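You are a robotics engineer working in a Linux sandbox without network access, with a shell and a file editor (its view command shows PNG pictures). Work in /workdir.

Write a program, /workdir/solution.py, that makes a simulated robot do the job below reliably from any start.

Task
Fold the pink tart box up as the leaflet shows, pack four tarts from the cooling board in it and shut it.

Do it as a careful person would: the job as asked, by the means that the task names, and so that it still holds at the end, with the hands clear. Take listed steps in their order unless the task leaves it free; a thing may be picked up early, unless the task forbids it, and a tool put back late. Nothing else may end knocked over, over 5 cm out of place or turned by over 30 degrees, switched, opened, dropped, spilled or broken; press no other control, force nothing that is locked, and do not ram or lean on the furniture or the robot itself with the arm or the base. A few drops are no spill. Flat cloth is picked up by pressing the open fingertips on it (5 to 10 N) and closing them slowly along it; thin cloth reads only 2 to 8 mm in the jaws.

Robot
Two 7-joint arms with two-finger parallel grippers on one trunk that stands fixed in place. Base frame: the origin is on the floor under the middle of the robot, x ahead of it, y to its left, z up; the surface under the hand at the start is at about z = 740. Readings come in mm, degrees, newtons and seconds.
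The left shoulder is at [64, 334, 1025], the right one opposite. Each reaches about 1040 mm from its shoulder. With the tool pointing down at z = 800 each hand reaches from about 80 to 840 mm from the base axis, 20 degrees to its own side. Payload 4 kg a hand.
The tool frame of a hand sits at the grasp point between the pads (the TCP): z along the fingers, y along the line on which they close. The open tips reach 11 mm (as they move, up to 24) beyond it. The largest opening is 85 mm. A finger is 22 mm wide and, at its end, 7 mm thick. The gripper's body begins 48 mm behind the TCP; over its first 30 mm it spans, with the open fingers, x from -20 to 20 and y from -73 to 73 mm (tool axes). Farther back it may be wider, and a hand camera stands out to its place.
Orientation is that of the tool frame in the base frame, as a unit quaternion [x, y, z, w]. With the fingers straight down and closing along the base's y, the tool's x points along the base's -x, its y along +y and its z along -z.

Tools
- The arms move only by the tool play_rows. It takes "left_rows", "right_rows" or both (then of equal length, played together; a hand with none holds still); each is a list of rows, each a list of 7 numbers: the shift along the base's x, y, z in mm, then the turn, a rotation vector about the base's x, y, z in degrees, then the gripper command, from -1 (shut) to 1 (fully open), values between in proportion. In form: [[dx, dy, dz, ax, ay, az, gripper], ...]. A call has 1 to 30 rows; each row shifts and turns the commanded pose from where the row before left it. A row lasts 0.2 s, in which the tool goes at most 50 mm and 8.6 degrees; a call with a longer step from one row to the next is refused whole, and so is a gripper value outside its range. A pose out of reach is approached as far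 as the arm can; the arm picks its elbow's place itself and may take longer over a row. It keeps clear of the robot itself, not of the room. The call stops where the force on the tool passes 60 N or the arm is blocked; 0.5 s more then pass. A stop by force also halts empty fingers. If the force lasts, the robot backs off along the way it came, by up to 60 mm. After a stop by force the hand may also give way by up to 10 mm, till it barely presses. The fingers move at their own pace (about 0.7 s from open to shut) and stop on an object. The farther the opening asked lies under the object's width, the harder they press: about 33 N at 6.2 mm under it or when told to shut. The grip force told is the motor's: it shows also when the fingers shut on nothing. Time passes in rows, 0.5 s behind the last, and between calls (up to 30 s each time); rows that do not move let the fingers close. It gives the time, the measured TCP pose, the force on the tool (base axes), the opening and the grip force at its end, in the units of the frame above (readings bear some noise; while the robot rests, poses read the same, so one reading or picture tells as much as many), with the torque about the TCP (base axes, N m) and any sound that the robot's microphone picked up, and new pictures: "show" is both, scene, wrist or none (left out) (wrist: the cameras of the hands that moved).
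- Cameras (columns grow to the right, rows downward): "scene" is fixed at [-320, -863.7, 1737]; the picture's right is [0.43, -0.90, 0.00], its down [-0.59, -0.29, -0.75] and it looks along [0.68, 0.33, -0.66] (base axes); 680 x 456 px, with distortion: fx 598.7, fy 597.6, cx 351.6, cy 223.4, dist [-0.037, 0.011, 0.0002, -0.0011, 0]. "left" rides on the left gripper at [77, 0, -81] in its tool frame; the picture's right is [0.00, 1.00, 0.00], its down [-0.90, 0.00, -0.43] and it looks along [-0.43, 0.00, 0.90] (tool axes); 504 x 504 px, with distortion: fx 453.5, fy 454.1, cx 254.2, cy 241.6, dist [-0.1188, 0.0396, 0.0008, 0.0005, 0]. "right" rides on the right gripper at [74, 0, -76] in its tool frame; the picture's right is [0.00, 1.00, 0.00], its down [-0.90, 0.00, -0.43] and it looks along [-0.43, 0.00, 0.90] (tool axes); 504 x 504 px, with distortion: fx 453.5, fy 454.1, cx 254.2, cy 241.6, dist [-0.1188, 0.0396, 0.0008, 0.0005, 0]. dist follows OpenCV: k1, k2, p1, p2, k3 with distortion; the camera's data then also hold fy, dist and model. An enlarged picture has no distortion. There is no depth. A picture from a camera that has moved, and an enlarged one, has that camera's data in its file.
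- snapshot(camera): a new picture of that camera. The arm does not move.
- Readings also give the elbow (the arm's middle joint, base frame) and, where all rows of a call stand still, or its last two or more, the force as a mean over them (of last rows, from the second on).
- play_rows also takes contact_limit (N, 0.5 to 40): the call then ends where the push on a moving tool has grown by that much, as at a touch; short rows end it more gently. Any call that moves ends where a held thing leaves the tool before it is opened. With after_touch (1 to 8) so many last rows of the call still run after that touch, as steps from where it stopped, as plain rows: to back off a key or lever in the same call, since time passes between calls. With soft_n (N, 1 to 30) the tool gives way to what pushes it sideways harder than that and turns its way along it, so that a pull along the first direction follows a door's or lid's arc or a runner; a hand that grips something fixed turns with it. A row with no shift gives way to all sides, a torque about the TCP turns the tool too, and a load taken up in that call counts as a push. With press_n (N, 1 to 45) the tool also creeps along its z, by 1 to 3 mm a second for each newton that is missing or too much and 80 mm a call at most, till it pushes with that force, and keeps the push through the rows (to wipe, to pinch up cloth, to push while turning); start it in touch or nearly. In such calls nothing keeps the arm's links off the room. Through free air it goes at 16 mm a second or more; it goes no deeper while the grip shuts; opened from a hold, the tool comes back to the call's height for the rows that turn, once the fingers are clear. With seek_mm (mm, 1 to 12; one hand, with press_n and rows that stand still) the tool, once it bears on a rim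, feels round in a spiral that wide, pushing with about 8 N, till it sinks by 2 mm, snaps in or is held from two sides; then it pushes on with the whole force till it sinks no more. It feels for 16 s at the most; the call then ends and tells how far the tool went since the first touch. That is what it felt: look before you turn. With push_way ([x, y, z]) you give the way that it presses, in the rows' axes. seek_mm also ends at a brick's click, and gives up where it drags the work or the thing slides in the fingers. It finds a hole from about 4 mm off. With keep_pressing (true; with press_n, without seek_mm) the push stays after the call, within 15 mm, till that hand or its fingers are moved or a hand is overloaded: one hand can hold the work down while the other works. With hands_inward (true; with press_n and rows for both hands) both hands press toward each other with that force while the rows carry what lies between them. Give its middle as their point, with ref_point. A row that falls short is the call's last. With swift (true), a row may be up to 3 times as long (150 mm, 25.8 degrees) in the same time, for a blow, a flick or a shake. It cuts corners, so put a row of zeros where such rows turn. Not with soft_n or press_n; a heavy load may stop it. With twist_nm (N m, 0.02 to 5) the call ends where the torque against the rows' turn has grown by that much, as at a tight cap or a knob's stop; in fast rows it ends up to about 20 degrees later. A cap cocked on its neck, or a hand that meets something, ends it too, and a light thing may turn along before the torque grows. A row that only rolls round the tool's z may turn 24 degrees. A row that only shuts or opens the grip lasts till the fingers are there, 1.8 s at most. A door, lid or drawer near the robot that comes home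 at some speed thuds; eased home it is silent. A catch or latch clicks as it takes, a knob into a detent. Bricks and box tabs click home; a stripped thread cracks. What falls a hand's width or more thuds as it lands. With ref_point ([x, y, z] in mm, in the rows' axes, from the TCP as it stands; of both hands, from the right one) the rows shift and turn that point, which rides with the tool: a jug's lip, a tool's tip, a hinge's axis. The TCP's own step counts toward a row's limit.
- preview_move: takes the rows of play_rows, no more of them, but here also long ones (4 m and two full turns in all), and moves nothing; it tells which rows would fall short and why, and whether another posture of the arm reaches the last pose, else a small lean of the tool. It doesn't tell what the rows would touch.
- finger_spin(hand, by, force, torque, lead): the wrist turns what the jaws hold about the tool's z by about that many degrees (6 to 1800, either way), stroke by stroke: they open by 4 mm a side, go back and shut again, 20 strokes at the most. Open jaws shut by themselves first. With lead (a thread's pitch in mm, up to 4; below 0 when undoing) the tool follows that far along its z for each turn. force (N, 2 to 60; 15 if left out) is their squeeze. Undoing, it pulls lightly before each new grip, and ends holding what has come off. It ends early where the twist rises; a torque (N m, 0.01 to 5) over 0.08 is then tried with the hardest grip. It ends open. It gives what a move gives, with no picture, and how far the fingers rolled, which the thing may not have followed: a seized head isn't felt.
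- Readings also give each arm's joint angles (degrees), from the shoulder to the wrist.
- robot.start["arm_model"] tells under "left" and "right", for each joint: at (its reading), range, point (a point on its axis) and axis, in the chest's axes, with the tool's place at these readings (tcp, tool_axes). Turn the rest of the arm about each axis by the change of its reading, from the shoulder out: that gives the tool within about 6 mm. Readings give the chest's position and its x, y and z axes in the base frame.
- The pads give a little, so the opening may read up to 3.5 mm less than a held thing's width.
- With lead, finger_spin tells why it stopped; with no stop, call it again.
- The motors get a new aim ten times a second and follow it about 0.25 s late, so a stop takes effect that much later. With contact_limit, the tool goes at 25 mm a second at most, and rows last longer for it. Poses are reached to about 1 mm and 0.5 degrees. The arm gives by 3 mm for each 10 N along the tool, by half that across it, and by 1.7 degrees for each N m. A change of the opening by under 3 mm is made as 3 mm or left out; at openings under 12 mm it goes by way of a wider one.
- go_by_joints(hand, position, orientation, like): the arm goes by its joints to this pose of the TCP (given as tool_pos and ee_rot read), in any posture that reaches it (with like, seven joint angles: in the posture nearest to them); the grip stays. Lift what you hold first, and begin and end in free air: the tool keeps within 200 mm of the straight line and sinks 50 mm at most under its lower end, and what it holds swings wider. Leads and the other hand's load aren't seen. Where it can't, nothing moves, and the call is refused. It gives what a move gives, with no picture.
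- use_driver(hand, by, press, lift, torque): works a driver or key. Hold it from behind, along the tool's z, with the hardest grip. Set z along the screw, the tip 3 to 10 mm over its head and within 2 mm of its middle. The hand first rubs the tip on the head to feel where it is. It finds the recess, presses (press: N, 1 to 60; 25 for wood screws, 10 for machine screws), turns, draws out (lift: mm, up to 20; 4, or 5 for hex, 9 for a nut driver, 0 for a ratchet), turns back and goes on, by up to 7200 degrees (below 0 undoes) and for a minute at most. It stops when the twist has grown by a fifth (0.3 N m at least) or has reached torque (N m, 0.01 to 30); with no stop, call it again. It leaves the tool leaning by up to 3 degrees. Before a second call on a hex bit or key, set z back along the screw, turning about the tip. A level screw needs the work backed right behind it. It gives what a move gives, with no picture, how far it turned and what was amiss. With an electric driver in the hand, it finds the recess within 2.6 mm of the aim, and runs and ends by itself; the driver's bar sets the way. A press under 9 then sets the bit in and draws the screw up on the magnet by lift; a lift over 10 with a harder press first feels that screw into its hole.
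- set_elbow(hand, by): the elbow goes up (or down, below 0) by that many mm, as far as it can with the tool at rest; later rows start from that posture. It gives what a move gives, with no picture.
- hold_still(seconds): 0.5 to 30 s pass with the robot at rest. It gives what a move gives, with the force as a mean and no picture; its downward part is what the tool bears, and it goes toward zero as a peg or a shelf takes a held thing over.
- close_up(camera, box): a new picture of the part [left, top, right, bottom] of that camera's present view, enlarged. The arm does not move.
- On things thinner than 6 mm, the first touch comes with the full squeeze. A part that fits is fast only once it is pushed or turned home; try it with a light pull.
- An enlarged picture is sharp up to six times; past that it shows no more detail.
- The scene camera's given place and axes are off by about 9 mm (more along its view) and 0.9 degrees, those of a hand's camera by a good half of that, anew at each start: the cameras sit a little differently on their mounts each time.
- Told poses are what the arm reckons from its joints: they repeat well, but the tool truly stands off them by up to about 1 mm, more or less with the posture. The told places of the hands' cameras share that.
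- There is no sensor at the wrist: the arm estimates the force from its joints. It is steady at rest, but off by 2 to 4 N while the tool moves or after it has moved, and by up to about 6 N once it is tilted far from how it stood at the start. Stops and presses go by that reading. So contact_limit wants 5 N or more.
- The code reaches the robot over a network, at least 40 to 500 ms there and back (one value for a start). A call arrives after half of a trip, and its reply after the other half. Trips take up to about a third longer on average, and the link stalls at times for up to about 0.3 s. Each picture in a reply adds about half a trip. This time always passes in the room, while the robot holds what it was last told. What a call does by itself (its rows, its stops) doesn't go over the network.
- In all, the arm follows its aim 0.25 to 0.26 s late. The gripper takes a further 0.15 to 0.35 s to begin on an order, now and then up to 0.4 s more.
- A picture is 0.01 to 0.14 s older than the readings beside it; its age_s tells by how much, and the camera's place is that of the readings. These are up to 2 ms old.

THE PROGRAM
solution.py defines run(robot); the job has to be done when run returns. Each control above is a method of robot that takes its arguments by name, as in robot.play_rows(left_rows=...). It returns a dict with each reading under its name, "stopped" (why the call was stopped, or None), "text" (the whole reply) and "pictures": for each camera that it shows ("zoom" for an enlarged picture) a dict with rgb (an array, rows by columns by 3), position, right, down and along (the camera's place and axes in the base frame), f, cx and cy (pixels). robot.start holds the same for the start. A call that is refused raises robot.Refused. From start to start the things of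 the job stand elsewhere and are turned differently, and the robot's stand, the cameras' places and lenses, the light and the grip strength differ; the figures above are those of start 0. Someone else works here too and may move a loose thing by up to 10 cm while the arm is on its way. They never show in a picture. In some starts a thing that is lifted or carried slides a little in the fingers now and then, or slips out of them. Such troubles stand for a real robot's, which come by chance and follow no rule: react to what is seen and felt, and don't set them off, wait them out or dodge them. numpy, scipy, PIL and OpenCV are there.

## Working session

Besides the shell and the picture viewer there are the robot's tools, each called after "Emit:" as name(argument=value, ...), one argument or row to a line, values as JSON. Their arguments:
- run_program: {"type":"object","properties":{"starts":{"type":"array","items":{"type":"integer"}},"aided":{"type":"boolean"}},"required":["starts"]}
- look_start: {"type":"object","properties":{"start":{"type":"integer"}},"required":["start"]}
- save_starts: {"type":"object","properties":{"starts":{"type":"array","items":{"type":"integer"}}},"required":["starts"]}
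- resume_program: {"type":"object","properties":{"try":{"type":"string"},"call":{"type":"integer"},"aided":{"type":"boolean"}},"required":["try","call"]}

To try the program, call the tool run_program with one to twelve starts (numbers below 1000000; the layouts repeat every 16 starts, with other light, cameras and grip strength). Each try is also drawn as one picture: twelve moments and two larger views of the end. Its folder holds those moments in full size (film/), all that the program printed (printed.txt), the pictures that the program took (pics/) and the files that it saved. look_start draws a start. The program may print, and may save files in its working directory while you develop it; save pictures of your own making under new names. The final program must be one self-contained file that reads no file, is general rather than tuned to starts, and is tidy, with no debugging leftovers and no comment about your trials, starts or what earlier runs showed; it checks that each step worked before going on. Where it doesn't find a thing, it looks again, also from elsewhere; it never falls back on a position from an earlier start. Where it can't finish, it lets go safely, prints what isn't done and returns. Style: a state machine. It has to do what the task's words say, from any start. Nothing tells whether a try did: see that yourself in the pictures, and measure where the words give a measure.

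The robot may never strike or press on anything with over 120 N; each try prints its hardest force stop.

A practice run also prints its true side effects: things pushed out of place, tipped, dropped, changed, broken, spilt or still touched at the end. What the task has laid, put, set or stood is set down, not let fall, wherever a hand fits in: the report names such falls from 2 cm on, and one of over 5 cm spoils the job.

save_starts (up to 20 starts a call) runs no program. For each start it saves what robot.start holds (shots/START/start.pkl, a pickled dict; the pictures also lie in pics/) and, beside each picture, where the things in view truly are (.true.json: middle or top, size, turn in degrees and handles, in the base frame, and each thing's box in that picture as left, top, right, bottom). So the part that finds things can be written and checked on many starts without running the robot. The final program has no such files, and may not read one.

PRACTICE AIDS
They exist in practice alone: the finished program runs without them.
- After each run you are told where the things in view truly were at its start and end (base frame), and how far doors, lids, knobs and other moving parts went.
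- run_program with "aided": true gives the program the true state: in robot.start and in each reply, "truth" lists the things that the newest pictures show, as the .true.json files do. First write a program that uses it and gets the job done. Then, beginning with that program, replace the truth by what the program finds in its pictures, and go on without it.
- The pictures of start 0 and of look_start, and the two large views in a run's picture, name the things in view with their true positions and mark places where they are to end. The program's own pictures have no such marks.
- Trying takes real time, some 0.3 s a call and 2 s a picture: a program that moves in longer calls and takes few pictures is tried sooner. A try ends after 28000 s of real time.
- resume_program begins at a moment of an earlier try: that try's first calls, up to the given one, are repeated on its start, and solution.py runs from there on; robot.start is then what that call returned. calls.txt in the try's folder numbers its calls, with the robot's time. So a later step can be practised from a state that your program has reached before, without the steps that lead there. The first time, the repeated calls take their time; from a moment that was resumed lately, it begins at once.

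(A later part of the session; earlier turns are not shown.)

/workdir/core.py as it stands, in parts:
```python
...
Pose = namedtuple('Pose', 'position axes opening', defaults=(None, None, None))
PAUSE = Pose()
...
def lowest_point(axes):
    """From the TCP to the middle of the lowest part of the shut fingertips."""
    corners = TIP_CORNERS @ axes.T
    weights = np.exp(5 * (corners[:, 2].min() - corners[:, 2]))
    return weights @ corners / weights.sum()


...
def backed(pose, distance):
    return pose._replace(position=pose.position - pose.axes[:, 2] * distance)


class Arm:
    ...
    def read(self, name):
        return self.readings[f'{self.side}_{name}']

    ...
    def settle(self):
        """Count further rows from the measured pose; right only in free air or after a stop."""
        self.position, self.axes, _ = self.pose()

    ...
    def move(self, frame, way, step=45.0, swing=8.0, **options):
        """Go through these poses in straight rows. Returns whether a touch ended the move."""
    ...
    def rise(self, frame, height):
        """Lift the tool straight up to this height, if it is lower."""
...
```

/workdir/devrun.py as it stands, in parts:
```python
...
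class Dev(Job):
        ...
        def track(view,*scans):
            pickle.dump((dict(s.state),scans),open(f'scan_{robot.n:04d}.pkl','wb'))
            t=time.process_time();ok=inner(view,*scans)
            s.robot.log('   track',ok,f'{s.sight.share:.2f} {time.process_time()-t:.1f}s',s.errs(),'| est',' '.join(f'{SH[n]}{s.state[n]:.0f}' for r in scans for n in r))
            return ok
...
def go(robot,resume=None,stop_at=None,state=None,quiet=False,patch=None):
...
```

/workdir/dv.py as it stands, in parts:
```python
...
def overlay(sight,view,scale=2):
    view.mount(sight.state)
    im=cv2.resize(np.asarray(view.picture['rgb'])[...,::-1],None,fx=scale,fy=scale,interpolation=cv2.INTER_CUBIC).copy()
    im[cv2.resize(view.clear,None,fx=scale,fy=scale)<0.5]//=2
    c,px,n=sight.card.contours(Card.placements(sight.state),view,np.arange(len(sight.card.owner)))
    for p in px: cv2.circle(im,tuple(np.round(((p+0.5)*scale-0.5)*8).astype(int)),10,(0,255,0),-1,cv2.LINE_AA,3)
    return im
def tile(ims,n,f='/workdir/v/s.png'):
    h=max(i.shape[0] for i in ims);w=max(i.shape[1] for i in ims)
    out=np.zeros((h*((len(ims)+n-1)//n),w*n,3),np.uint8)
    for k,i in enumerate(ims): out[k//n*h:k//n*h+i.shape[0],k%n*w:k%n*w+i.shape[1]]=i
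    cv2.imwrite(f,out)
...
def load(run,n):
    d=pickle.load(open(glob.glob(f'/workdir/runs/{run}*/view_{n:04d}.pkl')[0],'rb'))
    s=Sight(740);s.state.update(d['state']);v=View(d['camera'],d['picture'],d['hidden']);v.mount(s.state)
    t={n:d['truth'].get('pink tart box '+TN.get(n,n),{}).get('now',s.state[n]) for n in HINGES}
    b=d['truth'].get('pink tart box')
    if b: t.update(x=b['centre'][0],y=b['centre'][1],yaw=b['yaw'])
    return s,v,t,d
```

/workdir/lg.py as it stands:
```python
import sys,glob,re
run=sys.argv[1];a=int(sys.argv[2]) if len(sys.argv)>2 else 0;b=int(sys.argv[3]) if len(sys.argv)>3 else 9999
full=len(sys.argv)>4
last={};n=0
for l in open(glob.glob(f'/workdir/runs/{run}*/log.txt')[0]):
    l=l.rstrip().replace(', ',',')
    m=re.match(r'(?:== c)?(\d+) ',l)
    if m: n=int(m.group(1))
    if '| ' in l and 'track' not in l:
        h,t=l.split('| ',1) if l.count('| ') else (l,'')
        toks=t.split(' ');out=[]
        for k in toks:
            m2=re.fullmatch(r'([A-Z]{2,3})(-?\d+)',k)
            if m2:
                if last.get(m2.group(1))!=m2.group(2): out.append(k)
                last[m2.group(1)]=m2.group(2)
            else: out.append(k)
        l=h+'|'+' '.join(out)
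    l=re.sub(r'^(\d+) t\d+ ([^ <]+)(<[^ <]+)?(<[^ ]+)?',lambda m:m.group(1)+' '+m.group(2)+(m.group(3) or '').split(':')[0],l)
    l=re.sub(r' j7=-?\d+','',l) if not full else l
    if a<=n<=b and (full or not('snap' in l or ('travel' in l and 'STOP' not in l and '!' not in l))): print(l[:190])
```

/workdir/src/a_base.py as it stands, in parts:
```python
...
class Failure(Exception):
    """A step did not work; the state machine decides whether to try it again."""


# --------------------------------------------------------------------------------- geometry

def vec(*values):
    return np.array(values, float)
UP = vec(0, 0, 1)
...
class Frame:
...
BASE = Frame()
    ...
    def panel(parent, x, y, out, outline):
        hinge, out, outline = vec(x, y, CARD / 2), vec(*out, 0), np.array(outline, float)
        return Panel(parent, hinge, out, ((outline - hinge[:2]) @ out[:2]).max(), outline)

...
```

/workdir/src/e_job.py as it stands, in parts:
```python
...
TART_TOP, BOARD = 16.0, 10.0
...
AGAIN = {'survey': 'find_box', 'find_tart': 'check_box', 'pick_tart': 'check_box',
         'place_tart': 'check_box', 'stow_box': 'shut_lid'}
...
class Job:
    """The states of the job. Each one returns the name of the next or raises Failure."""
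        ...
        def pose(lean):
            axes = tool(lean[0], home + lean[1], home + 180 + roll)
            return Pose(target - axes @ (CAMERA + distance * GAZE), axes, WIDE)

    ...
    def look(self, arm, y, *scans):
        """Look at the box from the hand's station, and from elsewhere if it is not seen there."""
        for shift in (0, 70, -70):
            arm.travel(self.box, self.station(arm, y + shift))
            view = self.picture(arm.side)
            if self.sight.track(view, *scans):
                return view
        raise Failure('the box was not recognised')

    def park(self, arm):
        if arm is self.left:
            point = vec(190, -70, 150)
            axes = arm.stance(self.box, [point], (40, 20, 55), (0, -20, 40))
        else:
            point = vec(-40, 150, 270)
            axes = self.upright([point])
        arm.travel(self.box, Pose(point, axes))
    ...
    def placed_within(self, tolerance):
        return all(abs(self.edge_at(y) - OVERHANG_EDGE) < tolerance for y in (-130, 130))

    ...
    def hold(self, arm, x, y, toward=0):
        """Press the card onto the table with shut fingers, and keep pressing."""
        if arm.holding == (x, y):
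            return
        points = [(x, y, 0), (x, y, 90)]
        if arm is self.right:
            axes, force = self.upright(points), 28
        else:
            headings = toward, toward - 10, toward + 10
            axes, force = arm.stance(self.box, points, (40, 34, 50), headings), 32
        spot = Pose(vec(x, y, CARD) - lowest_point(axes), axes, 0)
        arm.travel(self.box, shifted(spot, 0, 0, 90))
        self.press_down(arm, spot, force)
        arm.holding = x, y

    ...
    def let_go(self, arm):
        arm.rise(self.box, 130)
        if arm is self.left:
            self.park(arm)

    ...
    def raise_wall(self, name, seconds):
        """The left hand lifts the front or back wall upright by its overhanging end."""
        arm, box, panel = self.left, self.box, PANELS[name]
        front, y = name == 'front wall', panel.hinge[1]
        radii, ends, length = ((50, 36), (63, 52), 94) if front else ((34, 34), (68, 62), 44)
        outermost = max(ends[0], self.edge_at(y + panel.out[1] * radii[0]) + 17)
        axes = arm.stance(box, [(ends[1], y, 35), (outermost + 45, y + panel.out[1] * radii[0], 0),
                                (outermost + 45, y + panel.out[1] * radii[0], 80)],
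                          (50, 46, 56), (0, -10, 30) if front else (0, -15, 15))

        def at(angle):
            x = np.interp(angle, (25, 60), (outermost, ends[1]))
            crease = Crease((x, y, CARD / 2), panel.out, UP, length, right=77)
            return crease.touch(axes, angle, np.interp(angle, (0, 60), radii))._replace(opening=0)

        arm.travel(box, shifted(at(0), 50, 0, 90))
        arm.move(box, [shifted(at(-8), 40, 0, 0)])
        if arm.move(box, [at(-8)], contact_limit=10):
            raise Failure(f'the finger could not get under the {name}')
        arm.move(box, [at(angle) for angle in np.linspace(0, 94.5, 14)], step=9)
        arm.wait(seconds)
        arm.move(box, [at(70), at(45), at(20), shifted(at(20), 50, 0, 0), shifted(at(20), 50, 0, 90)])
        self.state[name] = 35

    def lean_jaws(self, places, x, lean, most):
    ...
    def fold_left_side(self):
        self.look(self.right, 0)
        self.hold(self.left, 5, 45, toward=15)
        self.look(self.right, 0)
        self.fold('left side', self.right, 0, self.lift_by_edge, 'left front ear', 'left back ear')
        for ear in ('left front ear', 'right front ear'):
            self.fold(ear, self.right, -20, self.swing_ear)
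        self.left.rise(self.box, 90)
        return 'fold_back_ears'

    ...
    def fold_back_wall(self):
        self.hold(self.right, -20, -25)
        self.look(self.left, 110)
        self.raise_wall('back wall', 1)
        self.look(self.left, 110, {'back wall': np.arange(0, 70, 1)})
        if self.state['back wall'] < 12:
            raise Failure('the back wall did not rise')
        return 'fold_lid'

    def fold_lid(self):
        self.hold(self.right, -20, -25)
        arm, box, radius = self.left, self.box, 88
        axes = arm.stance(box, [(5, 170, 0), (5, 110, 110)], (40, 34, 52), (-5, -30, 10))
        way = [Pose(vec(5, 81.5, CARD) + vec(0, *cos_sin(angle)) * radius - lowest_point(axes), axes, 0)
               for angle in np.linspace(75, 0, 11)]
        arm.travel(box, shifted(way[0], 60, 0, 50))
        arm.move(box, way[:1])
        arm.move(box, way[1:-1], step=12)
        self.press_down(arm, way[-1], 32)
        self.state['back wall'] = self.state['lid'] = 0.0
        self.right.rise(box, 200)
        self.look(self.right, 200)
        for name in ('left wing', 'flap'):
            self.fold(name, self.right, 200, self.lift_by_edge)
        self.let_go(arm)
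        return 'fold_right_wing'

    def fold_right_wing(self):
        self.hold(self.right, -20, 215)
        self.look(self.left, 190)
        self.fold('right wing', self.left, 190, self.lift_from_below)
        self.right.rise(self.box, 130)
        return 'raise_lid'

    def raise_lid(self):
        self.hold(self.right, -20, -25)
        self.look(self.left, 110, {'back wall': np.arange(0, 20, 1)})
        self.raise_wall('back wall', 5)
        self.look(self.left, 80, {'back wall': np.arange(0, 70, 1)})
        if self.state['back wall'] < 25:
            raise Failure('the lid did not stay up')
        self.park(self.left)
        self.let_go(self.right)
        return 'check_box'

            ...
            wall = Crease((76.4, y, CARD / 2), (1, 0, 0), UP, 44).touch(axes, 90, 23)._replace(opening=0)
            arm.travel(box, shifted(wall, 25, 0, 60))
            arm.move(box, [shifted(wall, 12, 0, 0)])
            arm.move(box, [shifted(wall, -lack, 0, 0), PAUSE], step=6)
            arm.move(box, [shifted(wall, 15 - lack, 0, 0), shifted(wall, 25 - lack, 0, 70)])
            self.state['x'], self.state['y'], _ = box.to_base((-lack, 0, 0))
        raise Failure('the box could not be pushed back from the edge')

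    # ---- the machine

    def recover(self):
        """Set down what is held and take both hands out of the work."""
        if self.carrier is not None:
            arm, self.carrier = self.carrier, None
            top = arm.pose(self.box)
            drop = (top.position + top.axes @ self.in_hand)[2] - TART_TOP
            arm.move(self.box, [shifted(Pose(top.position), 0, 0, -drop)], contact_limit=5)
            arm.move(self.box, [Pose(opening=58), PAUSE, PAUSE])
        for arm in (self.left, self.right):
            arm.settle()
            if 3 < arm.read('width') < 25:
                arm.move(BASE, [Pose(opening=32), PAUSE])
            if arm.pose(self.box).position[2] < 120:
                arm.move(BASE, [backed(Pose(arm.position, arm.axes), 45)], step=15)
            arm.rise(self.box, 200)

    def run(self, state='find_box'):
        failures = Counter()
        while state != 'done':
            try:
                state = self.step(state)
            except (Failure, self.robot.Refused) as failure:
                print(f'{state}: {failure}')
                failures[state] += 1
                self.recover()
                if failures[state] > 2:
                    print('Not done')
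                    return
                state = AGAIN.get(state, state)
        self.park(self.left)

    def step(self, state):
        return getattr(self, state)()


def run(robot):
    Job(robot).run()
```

View /workdir/v/s.png

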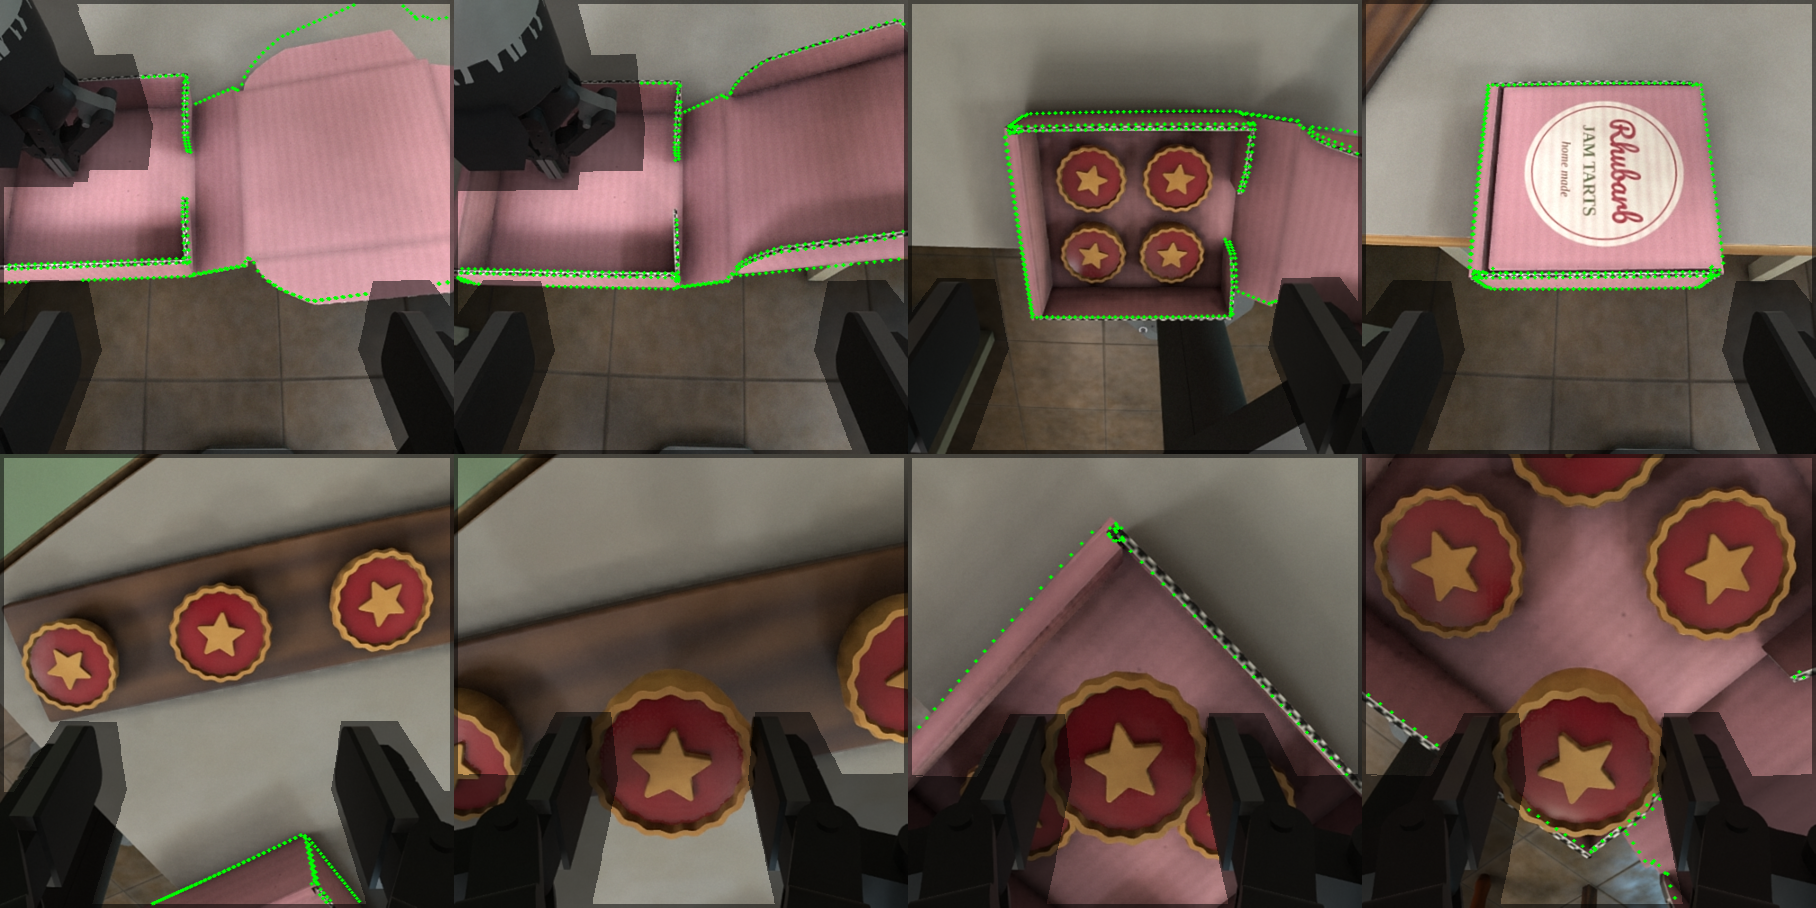

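```bash
cd /workdir; python - <<'E'
s=open('src/e_job.py').read()
def rep(a,b,n=1):
    global s
    assert s.count(a)>=1,a
    s=s.replace(a,b)
rep("""        if arm.holding == (x, y):
            return
        points""","""        if arm.holding == (x, y):
            return
        self.look(arm, y)
        if not self.placed_within(18):
            raise Astray('the box has left its place at the edge')
        points""")
rep("""            if self.sight.track(view, *scans):
                return view
        raise Failure('the box was not recognised')
""","""            if self.sight.track(view, *scans):
                break
        else:
            raise Failure('the box was not recognised')
        for holder in (self.left, self.right):
            if holder.holding:
                position, axes, _ = holder.pose(self.box)
                if np.linalg.norm((position + lowest_point(axes))[:2] - holder.holding) > 14:
                    raise Failure('the box has slid under the holding fingers')
        return view
""")
rep("""        radii, ends, length = ((50, 36), (63, 52), 94) if front else ((34, 34), (68, 62), 44)
""","""        radii, ends, length = ((50, 36), (63, 52), 94) if front else ((32, 30), (68, 62), 44)
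        leans = ((50, 46, 56), (0, -10, 30)) if front else ((58, 54, 62), (15, 5, 20))
""")
rep("""                                (outermost + 45, y + panel.out[1] * radii[0], 80)],
                          (50, 46, 56), (0, -10, 30) if front else (0, -15, 15))
""","""                                (outermost + 45, y + panel.out[1] * radii[0], 80)], *leans)
""")
rep("""        self.state[name] = 35
""","""        self.state.update({name: 50.0} if front else {name: 35.0, 'lid': -11.0})
""")
rep("""        self.look(self.right, 0)
        self.hold(self.left, 5, 45, toward=15)
""","""        self.hold(self.left, 5, 45, toward=15)
""")
rep("""        self.right.rise(self.box, 130)
        return 'raise_lid'""","""        self.right.rise(self.box, 130)
        self.state.update({'back wall': 7.0, 'lid': -9.0})
        return 'raise_lid'""")
rep("""        self.let_go(arm)
        return 'fold_right_wing'
""","""        self.let_go(arm)
        self.state.update({'back wall': 7.0, 'lid': -9.0})
        return 'fold_right_wing'
""")
rep("""        self.right.rise(self.box, 130)
        self.state.update({'back wall': 7.0, 'lid': -9.0})
        return 'raise_lid'""","""        self.right.rise(self.box, 130)
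        return 'raise_lid'""")
rep("self.look(self.left, 110, {'back wall': np.arange(0, 20, 1)})","self.look(self.left, 110)")
old=s[s.index("    # ---- the machine"):]
s=s.replace(old,'''    # ---- the machine

    def withdraw(self, arm):
        """Set down what a hand holds and take it out of the work."""
        arm.settle()
        if arm is self.carrier:
            self.carrier = None
            position, axes, _ = arm.pose(self.box)
            height = (position + axes @ self.in_hand)[2] - TART_TOP
            arm.move(self.box, [Pose(position - UP * height)], contact_limit=5)
            arm.move(self.box, [Pose(opening=58), PAUSE, PAUSE])
        else:
            if 3 < arm.read('width') < 25:
                arm.move(BASE, [Pose(opening=32), PAUSE])
            if arm.pose(self.box).position[2] < 120:
                arm.move(BASE, [backed(Pose(arm.position, arm.axes), 60)], step=15)
        arm.rise(self.box, 200)

    def recover(self):
        for arm in sorted((self.left, self.right), key=lambda arm: arm.holding is not None):
            try:
                self.withdraw(arm)
                if self.table is not None:
                    self.park(arm)
            except (Failure, self.robot.Refused) as failure:
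                print(f'While letting go: {failure}')

    def step(self, state):
        return getattr(self, state)()

    def run(self, state='find_box'):
        failures = Counter()
        while state != 'done':
            try:
                state = self.step(state)
            except (Failure, self.robot.Refused) as failure:
                print(f'{state}: {failure}')
                failures[state] += 1
                self.recover()
                if failures[state] > 3:
                    print('Not done')
                    return
                if isinstance(failure, Astray):
                    self.after_placing, state = state, 'place_box'
                else:
                    state = AGAIN.get(state, state)
        self.recover()


def run(robot):
    Job(robot).run()
''')
open('src/e_job.py','w').write(s)
s=open('src/a_base.py').read()
rep('''    """A step did not work; the state machine decides whether to try it again."""
''','''    """A step did not work; the state machine decides whether to try it again."""


class Astray(Failure):
    """The box has to be pushed back to its place before the step is tried again."""
''')
open('src/a_base.py','w').write(s)
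E
cat > solution.py <<'E'
import sys
sys.path.insert(0,'/workdir')
from devrun import go
def run(robot):
    go(robot,quiet=True)
E
python -c "import devrun"
```

```text
(no output)
```

Emit:
run_program(
  starts=[0,1,2,9],
  aided=true,
)

```text
start 0: the program ran to its end; ended at 81 s after 39 calls; force stops 0; side effects: none; picture: runs/048_start0/film.png
truly, at the start (base frame, mm): pink tart box middle [563.0, -427.0, 741.0], turned 131.0 degrees; tart middle [901.0, -257.0, 759.0], turned 77.0 degrees; pink tart box inside top [562.0, -428.0, 743.0], turned 131.0 degrees; tart middle [795.0, -129.0, 759.0], turned 151.0 degrees; tart middle [848.0, -193.0, 759.0], turned 114.0 degrees; tart middle [955.0, -320.0, 759.0], turned 40.0 degrees; pink tart box right back ear middle [421.0, -420.0, 741.0], turned to 0.0 degrees (shut 90.0, open 0.0); pink tart box right side middle [499.0, -353.0, 741.0], turned to 0.0 degrees (shut 90.0, open 0.0); pink tart box back wall middle [485.0, -494.0, 741.0], turned to -0.0 degrees (shut 90.0, open 0.0); pink tart box right lid wing middle [351.0, -494.0, 741.0], turned to 0.0 degrees (shut 90.0, open 0.0); pink tart box lid middle [411.0, -559.0, 741.0], turned to 0.0 degrees (shut 90.0, open 0.0); pink tart box right front ear middle [578.0, -284.0, 741.0], turned to -0.0 degrees (shut 90.0, open 0.0); pink tart box left back ear middle [550.0, -568.0, 741.0], turned to 0.0 degrees (shut 90.0, open 0.0); pink tart box front wall middle [641.0, -359.0, 741.0], turned to -0.0 degrees (shut 90.0, open 0.0); pink tart box left side middle [627.0, -501.0, 741.0], turned to 0.0 degrees (shut 90.0, open 0.0); pink tart box wall top middle [660.0, -343.0, 741.0], turned to 0.0 degrees (shut 90.0,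 open 0.0)
truly, at the end (base frame, mm): pink tart box middle [469.0, -344.0, 742.0], turned 141.0 degrees; pink tart box inside top [468.0, -345.0, 743.0], turned 141.0 degrees; tart middle [795.0, -129.0, 759.0], turned 151.0 degrees; tart middle [848.0, -193.0, 759.0], turned 114.0 degrees; pink tart box right front ear middle [459.0, -200.0, 741.0], turned to 0.0 degrees (shut 90.0, open 0.0); pink tart box right side middle [393.0, -282.0, 741.0], turned to -0.0 degrees (shut 90.0, open 0.0); pink tart box front wall middle [534.0, -263.0, 742.0], turned to 0.0 degrees (shut 90.0, open 0.0); pink tart box right back ear middle [328.0, -361.0, 741.0], turned to 0.0 degrees (shut 90.0, open 0.0); pink tart box wall top middle [550.0, -244.0, 742.0], turned to 0.0 degrees (shut 90.0, open 0.0); pink tart box inner wall middle [565.0, -225.0, 742.0], turned to 0.0 degrees (shut 90.0, open 0.0); pink tart box lid middle [342.0, -500.0, 742.0], turned to 0.0 degrees (shut 90.0, open 0.0); pink tart box back wall middle [404.0, -424.0, 742.0], turned to -0.0 degrees (shut 90.0, open 0.0); pink tart box left lid wing middle [409.0, -558.0, 742.0], turned to 0.0 degrees (shut 90.0, open 0.0); pink tart box left back ear middle [480.0, -485.0, 742.0], turned to 0.1 degrees (shut 90.0, open 0.0); pink tart box right lid wing middle [272.0, -446.0, 741.0], turned to 0.0 degrees (shut 90.0, open 0.0); pink tart box lid flap middle [283.0, -572.0, 742.0], turned to 0.0 degrees (shut 90.0, open 0.0)
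truly, parts that move: pink tart box right back ear turns from 90 (shut) to 0 (open) degrees: 0 at the start, 0 to 0 on the way, 0 at the end; pink tart box right side turns from 90 (shut) to 0 (open) degrees: 0 at the start, 0 to 0 on the way, -0 at the end; pink tart box back wall turns from 90 (shut) to 0 (open) degrees: -0 at the start, -0 to -0 on the way, -0 at the end; pink tart box right lid wing turns from 90 (shut) to 0 (open) degrees: 0 at the start, 0 to 0 on the way, 0 at the end; pink tart box lid turns from 90 (shut) to 0 (open) degrees: 0 at the start, 0 to 0 on the way, 0 at the end; pink tart box right front ear turns from 90 (shut) to 0 (open) degrees: -0 at the start, -0 to -0 on the way, 0 at the end; pink tart box left back ear turns from 90 (shut) to 0 (open) degrees: 0 at the start, 0 to 0.1 on the way, 0.1 at the end; pink tart box front wall turns from 90 (shut) to 0 (open) degrees: -0 at the start, -0 to -0 on the way, 0 at the end
c22 place_box: the box was lost while it was pushed
c26 place_box: the box was lost while it was pushed
c31 place_box: the box was lost while it was pushed
c36 place_box: the box was lost while it was pushed
Not done
end c39 t81 real 74s err[2.6, -2.6, 0.8] 1.1  |

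start 1: the program ran to its end; ended at 850 s after 454 calls; force stops 0; side effects: none; picture: runs/048_start1/film.png
truly, at the start (base frame, mm): pink tart box middle [614.0, -383.0, 741.0], turned 117.0 degrees; tart middle [832.0, -213.0, 759.0], turned 148.0 degrees; pink tart box inside top [612.0, -384.0, 743.0], turned 117.0 degrees; tart middle [912.0, -236.0, 759.0], turned 111.0 degrees; tart middle [752.0, -190.0, 759.0], turned -175.0 degrees; tart middle [992.0, -259.0, 759.0], turned 74.0 degrees; pink tart box lid middle [435.0, -476.0, 741.0], turned to 0.0 degrees (shut 90.0, open 0.0); pink tart box back wall middle [522.0, -430.0, 741.0], turned to -0.0 degrees (shut 90.0, open 0.0); pink tart box right lid wing middle [392.0, -398.0, 741.0], turned to 0.0 degrees (shut 90.0, open 0.0); pink tart box right back ear middle [478.0, -343.0, 741.0], turned to 0.0 degrees (shut 90.0, open 0.0); pink tart box left lid wing middle [474.0, -555.0, 741.0], turned to 0.0 degrees (shut 90.0, open 0.0); pink tart box left back ear middle [568.0, -517.0, 741.0], turned to 0.0 degrees (shut 90.0, open 0.0); pink tart box lid flap middle [352.0, -519.0, 741.0], turned to 0.0 degrees (shut 90.0, open 0.0); juice cup middle [647.0, 180.0, 758.0], turned -45.0 degrees; pink tart box right side middle [569.0, -296.0, 741.0], turned to 0.0 degrees (shut 90.0, open 0.0); pink tart box left side middle [659.0, -470.0, 741.0], turned to 0.0 degrees (shut 90.0, open 0.0)
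truly, at the end (base frame, mm): pink tart box middle [560.0, -349.0, 741.0], turned 135.0 degrees; pink tart box inside top [559.0, -350.0, 743.0], turned 135.0 degrees; pink tart box right side middle [505.0, -296.0, 763.0], turned to 90.2 degrees (shut 90.0, open 0.0); pink tart box right lid wing middle [506.0, -303.0, 767.0], turned to 94.8 degrees (shut 90.0, open 0.0); pink tart box wall top middle [615.0, -293.0, 785.0], turned to 81.5 degrees (shut 90.0, open 0.0); pink tart box lid flap middle [609.0, -299.0, 765.0], turned to 85.7 degrees (shut 90.0, open 0.0); pink tart box inner wall middle [612.0, -296.0, 764.0], turned to 97.5 degrees (shut 90.0, open 0.0); pink tart box front wall middle [617.0, -291.0, 763.0], turned to 89.4 degrees (shut 90.0, open 0.0); pink tart box lid middle [555.0, -354.0, 783.0], turned to 93.8 degrees (shut 90.0, open 0.0); pink tart box left back ear middle [541.0, -442.0, 763.0], turned to 89.4 degrees (shut 90.0, open 0.0); pink tart box back wall middle [502.0, -408.0, 763.0], turned to 87.1 degrees (shut 90.0, open 0.0); pink tart box left lid wing middle [606.0, -402.0, 767.0], turned to 96.4 degrees (shut 90.0, open 0.0); pink tart box left side middle [614.0, -403.0, 763.0], turned to 90.3 degrees (shut 90.0, open 0.0); crate end middle [322.0, -767.0, 810.0], turned -135.0 degrees; tart box leaflet middle [682.0, -784.0, 873.0], turned -131.0 degrees; crate end middle [296.0, -793.0, 810.0], turned -135.0 degrees
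truly, parts that move: pink tart box lid turns from 90 (shut) to 0 (open) degrees: 0 at the start, -22.3 to 93.9 on the way, 93.8 at the end; pink tart box back wall turns from 90 (shut) to 0 (open) degrees: -0 at the start, -0 to 90.6 on the way, 87.1 at the end; pink tart box right lid wing turns from 90 (shut) to 0 (open) degrees: 0 at the start, -10 to 163 on the way, 94.8 at the end; pink tart box right back ear turns from 90 (shut) to 0 (open) degrees: 0 at the start, -54.6 to 158.7 on the way, 89.4 at the end; pink tart box left lid wing turns from 90 (shut) to 0 (open) degrees: 0 at the start, 0 to 163.4 on the way, 96.4 at the end; pink tart box left back ear turns from 90 (shut) to 0 (open) degrees: 0 at the start, -62.9 to 157.4 on the way, 89.4 at the end; pink tart box lid flap turns from 90 (shut) to 0 (open) degrees: 0 at the start, 0 to 113.5 on the way, 85.7 at the end; pink tart box right side turns from 90 (shut) to 0 (open) degrees: 0 at the start, 0 to 153.4 on the way, 90.2 at the end
c77 fold_left_side: the holding fingers met something on their way down
end c454 t850 real 527s err[-0.7, -1.3, 0.8] -0.3 RBE93/89 | FW89 WT82 IW98 BW87 LID94 FL86 LS90 LBE89 LFE90 LW96 RS90 RBE89 RFE90 RW95

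start 2: the program ran to its end; ended at 78 s after 41 calls; force stops 0; side effects: none; picture: runs/048_start2/film.png
truly, at the start (base frame, mm): pink tart box middle [645.0, 78.0, 741.0], turned -175.0 degrees; tart middle [762.0, 302.0, 759.0], turned 126.0 degrees; pink tart box inside top [646.0, 76.0, 743.0], turned -175.0 degrees; tart middle [679.0, 304.0, 759.0], turned 163.0 degrees; tart middle [596.0, 305.0, 759.0], turned -160.0 degrees; tart middle [845.0, 301.0, 759.0], turned 89.0 degrees; pink tart box right back ear middle [557.0, -33.0, 741.0], turned to 0.0 degrees (shut 90.0, open 0.0); pink tart box right lid wing middle [576.0, -134.0, 741.0], turned to 0.0 degrees (shut 90.0, open 0.0); pink tart box right side middle [548.0, 69.0, 741.0], turned to 0.0 degrees (shut 90.0, open 0.0); pink tart box back wall middle [655.0, -25.0, 741.0], turned to -0.0 degrees (shut 90.0, open 0.0); pink tart box lid middle [663.0, -123.0, 741.0], turned to 0.0 degrees (shut 90.0, open 0.0); pink tart box right front ear middle [539.0, 174.0, 741.0], turned to -0.0 degrees (shut 90.0, open 0.0); pink tart box inner wall middle [632.0, 230.0, 741.0], turned to 0.0 degrees (shut 90.0, open 0.0); pink tart box lid flap middle [672.0, -216.0, 741.0], turned to 0.0 degrees (shut 90.0, open 0.0); pink tart box wall top middle [634.0, 205.0, 741.0], turned to 0.0 degrees (shut 90.0, open 0.0); pink tart box front wall middle [636.0, 180.0, 741.0], turned to -0.0 degrees (shut 90.0, open 0.0)
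truly, at the end (base frame, mm): pink tart box middle [603.0, 76.0, 741.0], turned -176.0 degrees; tart middle [762.0, 302.0, 759.0], turned 126.0 degrees; pink tart box inside top [603.0, 74.0, 743.0], turned -176.0 degrees; tart middle [679.0, 304.0, 759.0], turned 163.0 degrees; tart middle [596.0, 305.0, 759.0], turned -160.0 degrees; tart middle [845.0, 301.0, 759.0], turned 89.0 degrees; pink tart box right front ear middle [498.0, 174.0, 742.0], turned to 0.0 degrees (shut 90.0, open 0.0); pink tart box right side middle [505.0, 68.0, 742.0], turned to 0.0 degrees (shut 90.0, open 0.0); pink tart box right back ear middle [513.0, -34.0, 742.0], turned to 0.0 degrees (shut 90.0, open 0.0); pink tart box back wall middle [611.0, -28.0, 742.0], turned to 0.0 degrees (shut 90.0, open 0.0); pink tart box lid middle [618.0, -125.0, 742.0], turned to -0.0 degrees (shut 90.0, open 0.0); pink tart box front wall middle [596.0, 179.0, 742.0], turned to 0.0 degrees (shut 90.0, open 0.0); pink tart box wall top middle [594.0, 203.0, 742.0], turned to -0.0 degrees (shut 90.0, open 0.0); pink tart box left lid wing middle [706.0, -122.0, 742.0], turned to 0.0 degrees (shut 90.0, open 0.0); pink tart box right lid wing middle [530.0, -134.0, 742.0], turned to 0.0 degrees (shut 90.0, open 0.0); pink tart box inner wall middle [592.0, 228.0, 742.0], turned to -0.0 degrees (shut 90.0, open 0.0)
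truly, parts that move: pink tart box right back ear turns from 90 (shut) to 0 (open) degrees: 0 at the start, 0 to 0 on the way, 0 at the end; pink tart box right lid wing turns from 90 (shut) to 0 (open) degrees: 0 at the start, 0 to 0 on the way, 0 at the end; pink tart box right side turns from 90 (shut) to 0 (open) degrees: 0 at the start, 0 to 0 on the way, 0 at the end; pink tart box back wall turns from 90 (shut) to 0 (open) degrees: -0 at the start, -0 to -0 on the way, 0 at the end; pink tart box lid turns from 90 (shut) to 0 (open) degrees: 0 at the start, 0 to 0 on the way, -0 at the end; pink tart box right front ear turns from 90 (shut) to 0 (open) degrees: -0 at the start, -0 to -0 on the way, 0 at the end; pink tart box inner wall turns from 90 (shut) to 0 (open) degrees: 0 at the start, 0 to 0 on the way, -0 at the end; pink tart box lid flap turns from 90 (shut) to 0 (open) degrees: 0 at the start, 0 to 0 on the way, 0 at the end
c24 place_box: the box was lost while it was pushed
c28 place_box: the box was lost while it was pushed
c33 place_box: the box was lost while it was pushed
c38 place_box: the box was lost while it was pushed
Not done
end c41 t78 real 67s err[-40.8, -3.2, -0.1] -1.1  |

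start 9: the program ran to its end; ended at 98 s after 41 calls; force stops 0; side effects: none; picture: runs/048_start9/film.png
truly, at the start (base frame, mm): pink tart box middle [602.0, -534.0, 741.0], turned 83.0 degrees; tart middle [844.0, -305.0, 759.0], turned -88.0 degrees; pink tart box inside top [601.0, -534.0, 743.0], turned 83.0 degrees; tart middle [792.0, -147.0, 759.0], turned -162.0 degrees; tart middle [818.0, -226.0, 759.0], turned -125.0 degrees; tart middle [870.0, -383.0, 759.0], turned -51.0 degrees; pink tart box left back ear middle [488.0, -619.0, 741.0], turned to 0.0 degrees (shut 90.0, open 0.0); pink tart box left lid wing middle [389.0, -597.0, 741.0], turned to 0.0 degrees (shut 90.0, open 0.0); crate end middle [322.0, -767.0, 810.0], turned -135.0 degrees; pink tart box back wall middle [500.0, -521.0, 741.0], turned to -0.0 degrees (shut 90.0, open 0.0); pink tart box lid middle [403.0, -509.0, 741.0], turned to 0.0 degrees (shut 90.0, open 0.0); pink tart box left side middle [590.0, -632.0, 741.0], turned to 0.0 degrees (shut 90.0, open 0.0); crate end middle [296.0, -793.0, 810.0], turned -135.0 degrees; pink tart box lid flap middle [310.0, -498.0, 741.0], turned to 0.0 degrees (shut 90.0, open 0.0); pink tart box right lid wing middle [411.0, -421.0, 741.0], turned to 0.0 degrees (shut 90.0, open 0.0); pink tart box right back ear middle [513.0, -424.0, 741.0], turned to 0.0 degrees (shut 90.0, open 0.0)
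truly, at the end (base frame, mm): pink tart box middle [581.0, -448.0, 742.0], turned 102.0 degrees; tart middle [844.0, -305.0, 759.0], turned -88.0 degrees; pink tart box inside top [579.0, -448.0, 743.0], turned 102.0 degrees; tart middle [792.0, -147.0, 759.0], turned -162.0 degrees; tart middle [818.0, -226.0, 759.0], turned -125.0 degrees; tart middle [870.0, -383.0, 759.0], turned -51.0 degrees; pink tart box right front ear middle [664.0, -330.0, 742.0], turned to 0.0 degrees (shut 90.0, open 0.0); pink tart box right side middle [561.0, -351.0, 742.0], turned to -0.0 degrees (shut 90.0, open 0.0); pink tart box right back ear middle [460.0, -373.0, 742.0], turned to 0.0 degrees (shut 90.0, open 0.0); pink tart box front wall middle [682.0, -426.0, 742.0], turned to 0.0 degrees (shut 90.0, open 0.0); pink tart box wall top middle [706.0, -421.0, 742.0], turned to -0.0 degrees (shut 90.0, open 0.0); pink tart box inner wall middle [730.0, -416.0, 742.0], turned to -0.0 degrees (shut 90.0, open 0.0); cooling board middle [831.0, -266.0, 745.0], turned -162.0 degrees; pink tart box left lid wing middle [399.0, -576.0, 742.0], turned to -0.0 degrees (shut 90.0, open 0.0); pink tart box lid middle [384.0, -489.0, 742.0], turned to 0.0 degrees (shut 90.0, open 0.0); pink tart box left back ear middle [501.0, -564.0, 742.0], turned to 0.0 degrees (shut 90.0, open 0.0)
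truly, parts that move: pink tart box left back ear turns from 90 (shut) to 0 (open) degrees: 0 at the start, 0 to 0 on the way, 0 at the end; pink tart box left lid wing turns from 90 (shut) to 0 (open) degrees: 0 at the start, 0 to 0 on the way, -0 at the end; pink tart box back wall turns from 90 (shut) to 0 (open) degrees: -0 at the start, -0 to -0 on the way, -0 at the end; pink tart box lid turns from 90 (shut) to 0 (open) degrees: 0 at the start, 0 to 0 on the way, 0 at the end; pink tart box left side turns from 90 (shut) to 0 (open) degrees: 0 at the start, -0.1 to 0 on the way, -0.1 at the end; pink tart box lid flap turns from 90 (shut) to 0 (open) degrees: 0 at the start, 0 to 0 on the way, 0 at the end; pink tart box right lid wing turns from 90 (shut) to 0 (open) degrees: 0 at the start, 0 to 0 on the way, 0 at the end; pink tart box right back ear turns from 90 (shut) to 0 (open) degrees: 0 at the start, 0 to 0 on the way, 0 at the end
c24 place_box: the box was lost while it was pushed
c28 place_box: the box was lost while it was pushed
c33 place_box: the box was lost while it was pushed
c38 place_box: the box was lost while it was pushed
Not done
end c41 t98 real 75s err[4.1, -6.4, 0.7] -1.8  |
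```

```bash
cd /workdir; python lg.py 048_start0 0 27; python lg.py 048_start2 10 25;python lg.py 048_start9 10 25; python lg.py 048_start1 72 84; python - <<'E'
from dv import *
ims=[]
for r,n in (('048_start0',22),('048_start2',24),('048_start9',24)):
    s,v,t,d=load(r,n)
    print({k:round(float(x),2) for k,x in s.state.items() if k[0]=='right' or k=='z'})
    s.state.update(t)
    ims.append(overlay(s,v,1.2))
tile(ims,3)
E
```

```text
== c0 t0 find_box err[563.0,-427.0,0.0] 131.0   |
== c2 t5 survey err[19.9,26.5,0.0] -1.0   |
== c12 t24 place_box err[0.2,-0.1,16.0] -0.1  edge 158,140 |
   track True 0.83 0.3s err[0.3,0.0,16.0] -0.1  | est
16 probe:1011<place_box R2 tip[-142.3,19.1,18.2] F[2.2,1.7,11.4] w0.0 |box[0.3,0.0] -0.1
17 probe:1013<place_box R3 tip[-142.3,19.1,18.1] F[9.4,5.3,30.2] w0.0 |box[0.3,0.0] -0.1
18 place_box:1267 R1 tip[-141.9,19.7,2.9] F[-0.2,0.1,2.1] w0.0 |box[0.3,0.0] -0.1
19 place_box:1268 R18 tip[-9.5,20.1,3.3] F[-1.5,1.0,-0.3] w0.0 |box[124.7,16.4] 9.9
20 place_box:1269 R3 tip[-19.6,19.7,73.5] F[1.5,2.6,0.3] w0.0 |box[124.7,16.4] 9.9
   track False 0.32 1.8s err[2.6,-2.6,0.8] 1.1  | est
FAILURE place_box the box was lost while it was pushed
== c24 t55 place_box err[2.6,-2.6,0.8] 1.1  edge 16,37 |
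   track False 0.36 1.9s err[2.6,-2.6,0.8] 1.1  | est
FAILURE place_box the box was lost while it was pushed
27 rise:725<withdraw L2 tip[181.8,-69.7,192.2] F[-2.6,-1.0,-2.1] w85.3 |box[2.6,-2.6] 1.1
== c12 t23 place_box err[0.5,-1.5,-7.2] -0.1  edge 134,157 |
   track True 0.81 0.3s err[1.2,-1.4,-7.2] -0.1  | est
16 probe:1011<place_box R2 tip[-141.5,54.7,15.3] F[1.2,1.6,-0.5] w0.0 |box[1.2,-1.4] -0.1
17 probe:1013<place_box R3 tip[-141.2,55.2,3.7] F[0.6,2.3,0.7] w0.0 |box[1.2,-1.4] -0.1
18 probe:1013<place_box R2 tip[-141.4,55.0,-0.2] F[-0.1,1.9,0.2] w0.0 |box[1.2,-1.4] -0.1
19 probe:1013<place_box R2 tip[-141.8,54.9,-0.7] F[1.5,3.5,3.4] w0.0 |box[1.2,-1.4] -0.1
20 place_box:1267 R1 tip[-141.2,55.7,7.1] F[-0.4,2.0,-0.7] w0.0 |box[1.2,-1.4] -0.1
21 place_box:1268 R13 tip[-45.0,54.8,9.2] F[-2.1,2.0,2.8] w0.0 |box[45.3,-2.3] -1.1
22 place_box:1269 R3 tip[-54.5,55.5,76.7] F[2.0,3.0,-1.7] w0.0 |box[43.2,-3.2] -1.1
   track False 0.37 1.8s err[-40.8,-3.2,-0.1] -1.1  | est
FAILURE place_box the box was lost while it was pushed
== c12 t26 place_box err[-0.1,0.2,-8.8] 0.2  edge 578,244 |
   track True 0.81 0.3s err[-0.2,0.2,-8.8] 0.2  | est
16 probe:1011<place_box R2 tip[-141.9,-99.4,14.3] F[-0.2,-1.0,2.7] w0.0 |box[-0.2,0.2] 0.2
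17 probe:1013<place_box R3 tip[-142.2,-99.3,2.0] F[1.5,-1.5,2.8] w0.0 |box[-0.2,0.2] 0.2
18 probe:1013<place_box R2 tip[-142.1,-99.4,-2.3] F[0.3,-0.9,3.1] w0.0 |box[-0.2,0.2] 0.2
19 probe:1013<place_box R2 tip[-142.0,-99.9,-4.8] F[1.6,0.3,4.0] w0.0 |box[-0.2,0.2] 0.2
20 place_box:1267 R1 tip[-142.1,-99.9,4.8] F[1.0,-0.6,2.3] w0.0 |box[-0.2,0.2] 0.2
21 place_box:1268 R18 tip[-10.1,-99.6,5.2] F[0.0,-0.8,1.5] w0.0 |box[82.6,31.7] 19.2
22 place_box:1269 R3 tip[-20.5,-99.8,75.4] F[0.3,-0.7,1.2] w0.0 |box[82.6,31.7] 19.2
   track False 0.33 1.8s err[4.1,-6.4,0.7] -1.8  | est
FAILURE place_box the box was lost while it was pushed
73 rise:725<let_go R4 tip[-19.4,21.9,89.9] F[-1.3,1.3,0.0] w0.0 |box[0.2,0.5] -0.2
== c73 t146 fold_left_side err[0.2,0.5,0.6] -0.2  edge 42,43 |
   track True 0.87 0.2s err[0.1,-0.0,0.6] -0.2  | est
77 press_down:1044<hold L3 tip[-3.0,46.9,96.9] F[0.8,1.9,0.9] w0.0 |box[0.1,-0.0] -0.2 STOP stopped in row 1 (left hand): the force on the tool changed by as much as was as
FAILURE fold_left_side the holding fingers met something on their way down
78 withdraw:1570<recover L4 tip[35.9,56.3,142.7] F[0.7,0.1,-0.8] w0.0 |box[0.1,-0.0] -0.2
79 rise:725<withdraw L2 tip[35.7,56.5,180.7] F[0.0,1.4,0.1] w0.0 |box[0.1,-0.0] -0.2
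81 withdraw:1570<recover R4 tip[-24.0,21.7,149.1] F[-0.8,1.6,0.4] w0.0 |box[0.1,-0.0] -0.2
82 rise:725<withdraw R2 tip[-23.7,21.5,174.7] F[1.1,1.6,0.5] w0.0 |box[0.1,-0.0] -0.2
== c83 t161 fold_left_side err[0.1,-0.0,0.6] -0.2  edge 42,43 |
{'z': 739.21, ('right', 0): -4.13, ('right', 1): -1.94, ('right', 2): -2.37, ('right', 3): -0.03, ('right', 4): -0.1, ('right', 5): 0.11}
{'z': 740.13, ('right', 0): 5.62, ('right', 1): -1.22, ('right', 2): -4.96, ('right', 3): -0.03, ('right', 4): 0.3, ('right', 5): -0.01}
{'z': 739.32, ('right', 0): 0.98, ('right', 1): 2.29, ('right', 2): 2.03, ('right', 3): 0.31, ('right', 4): -0.32, ('right', 5): 0.23}
```

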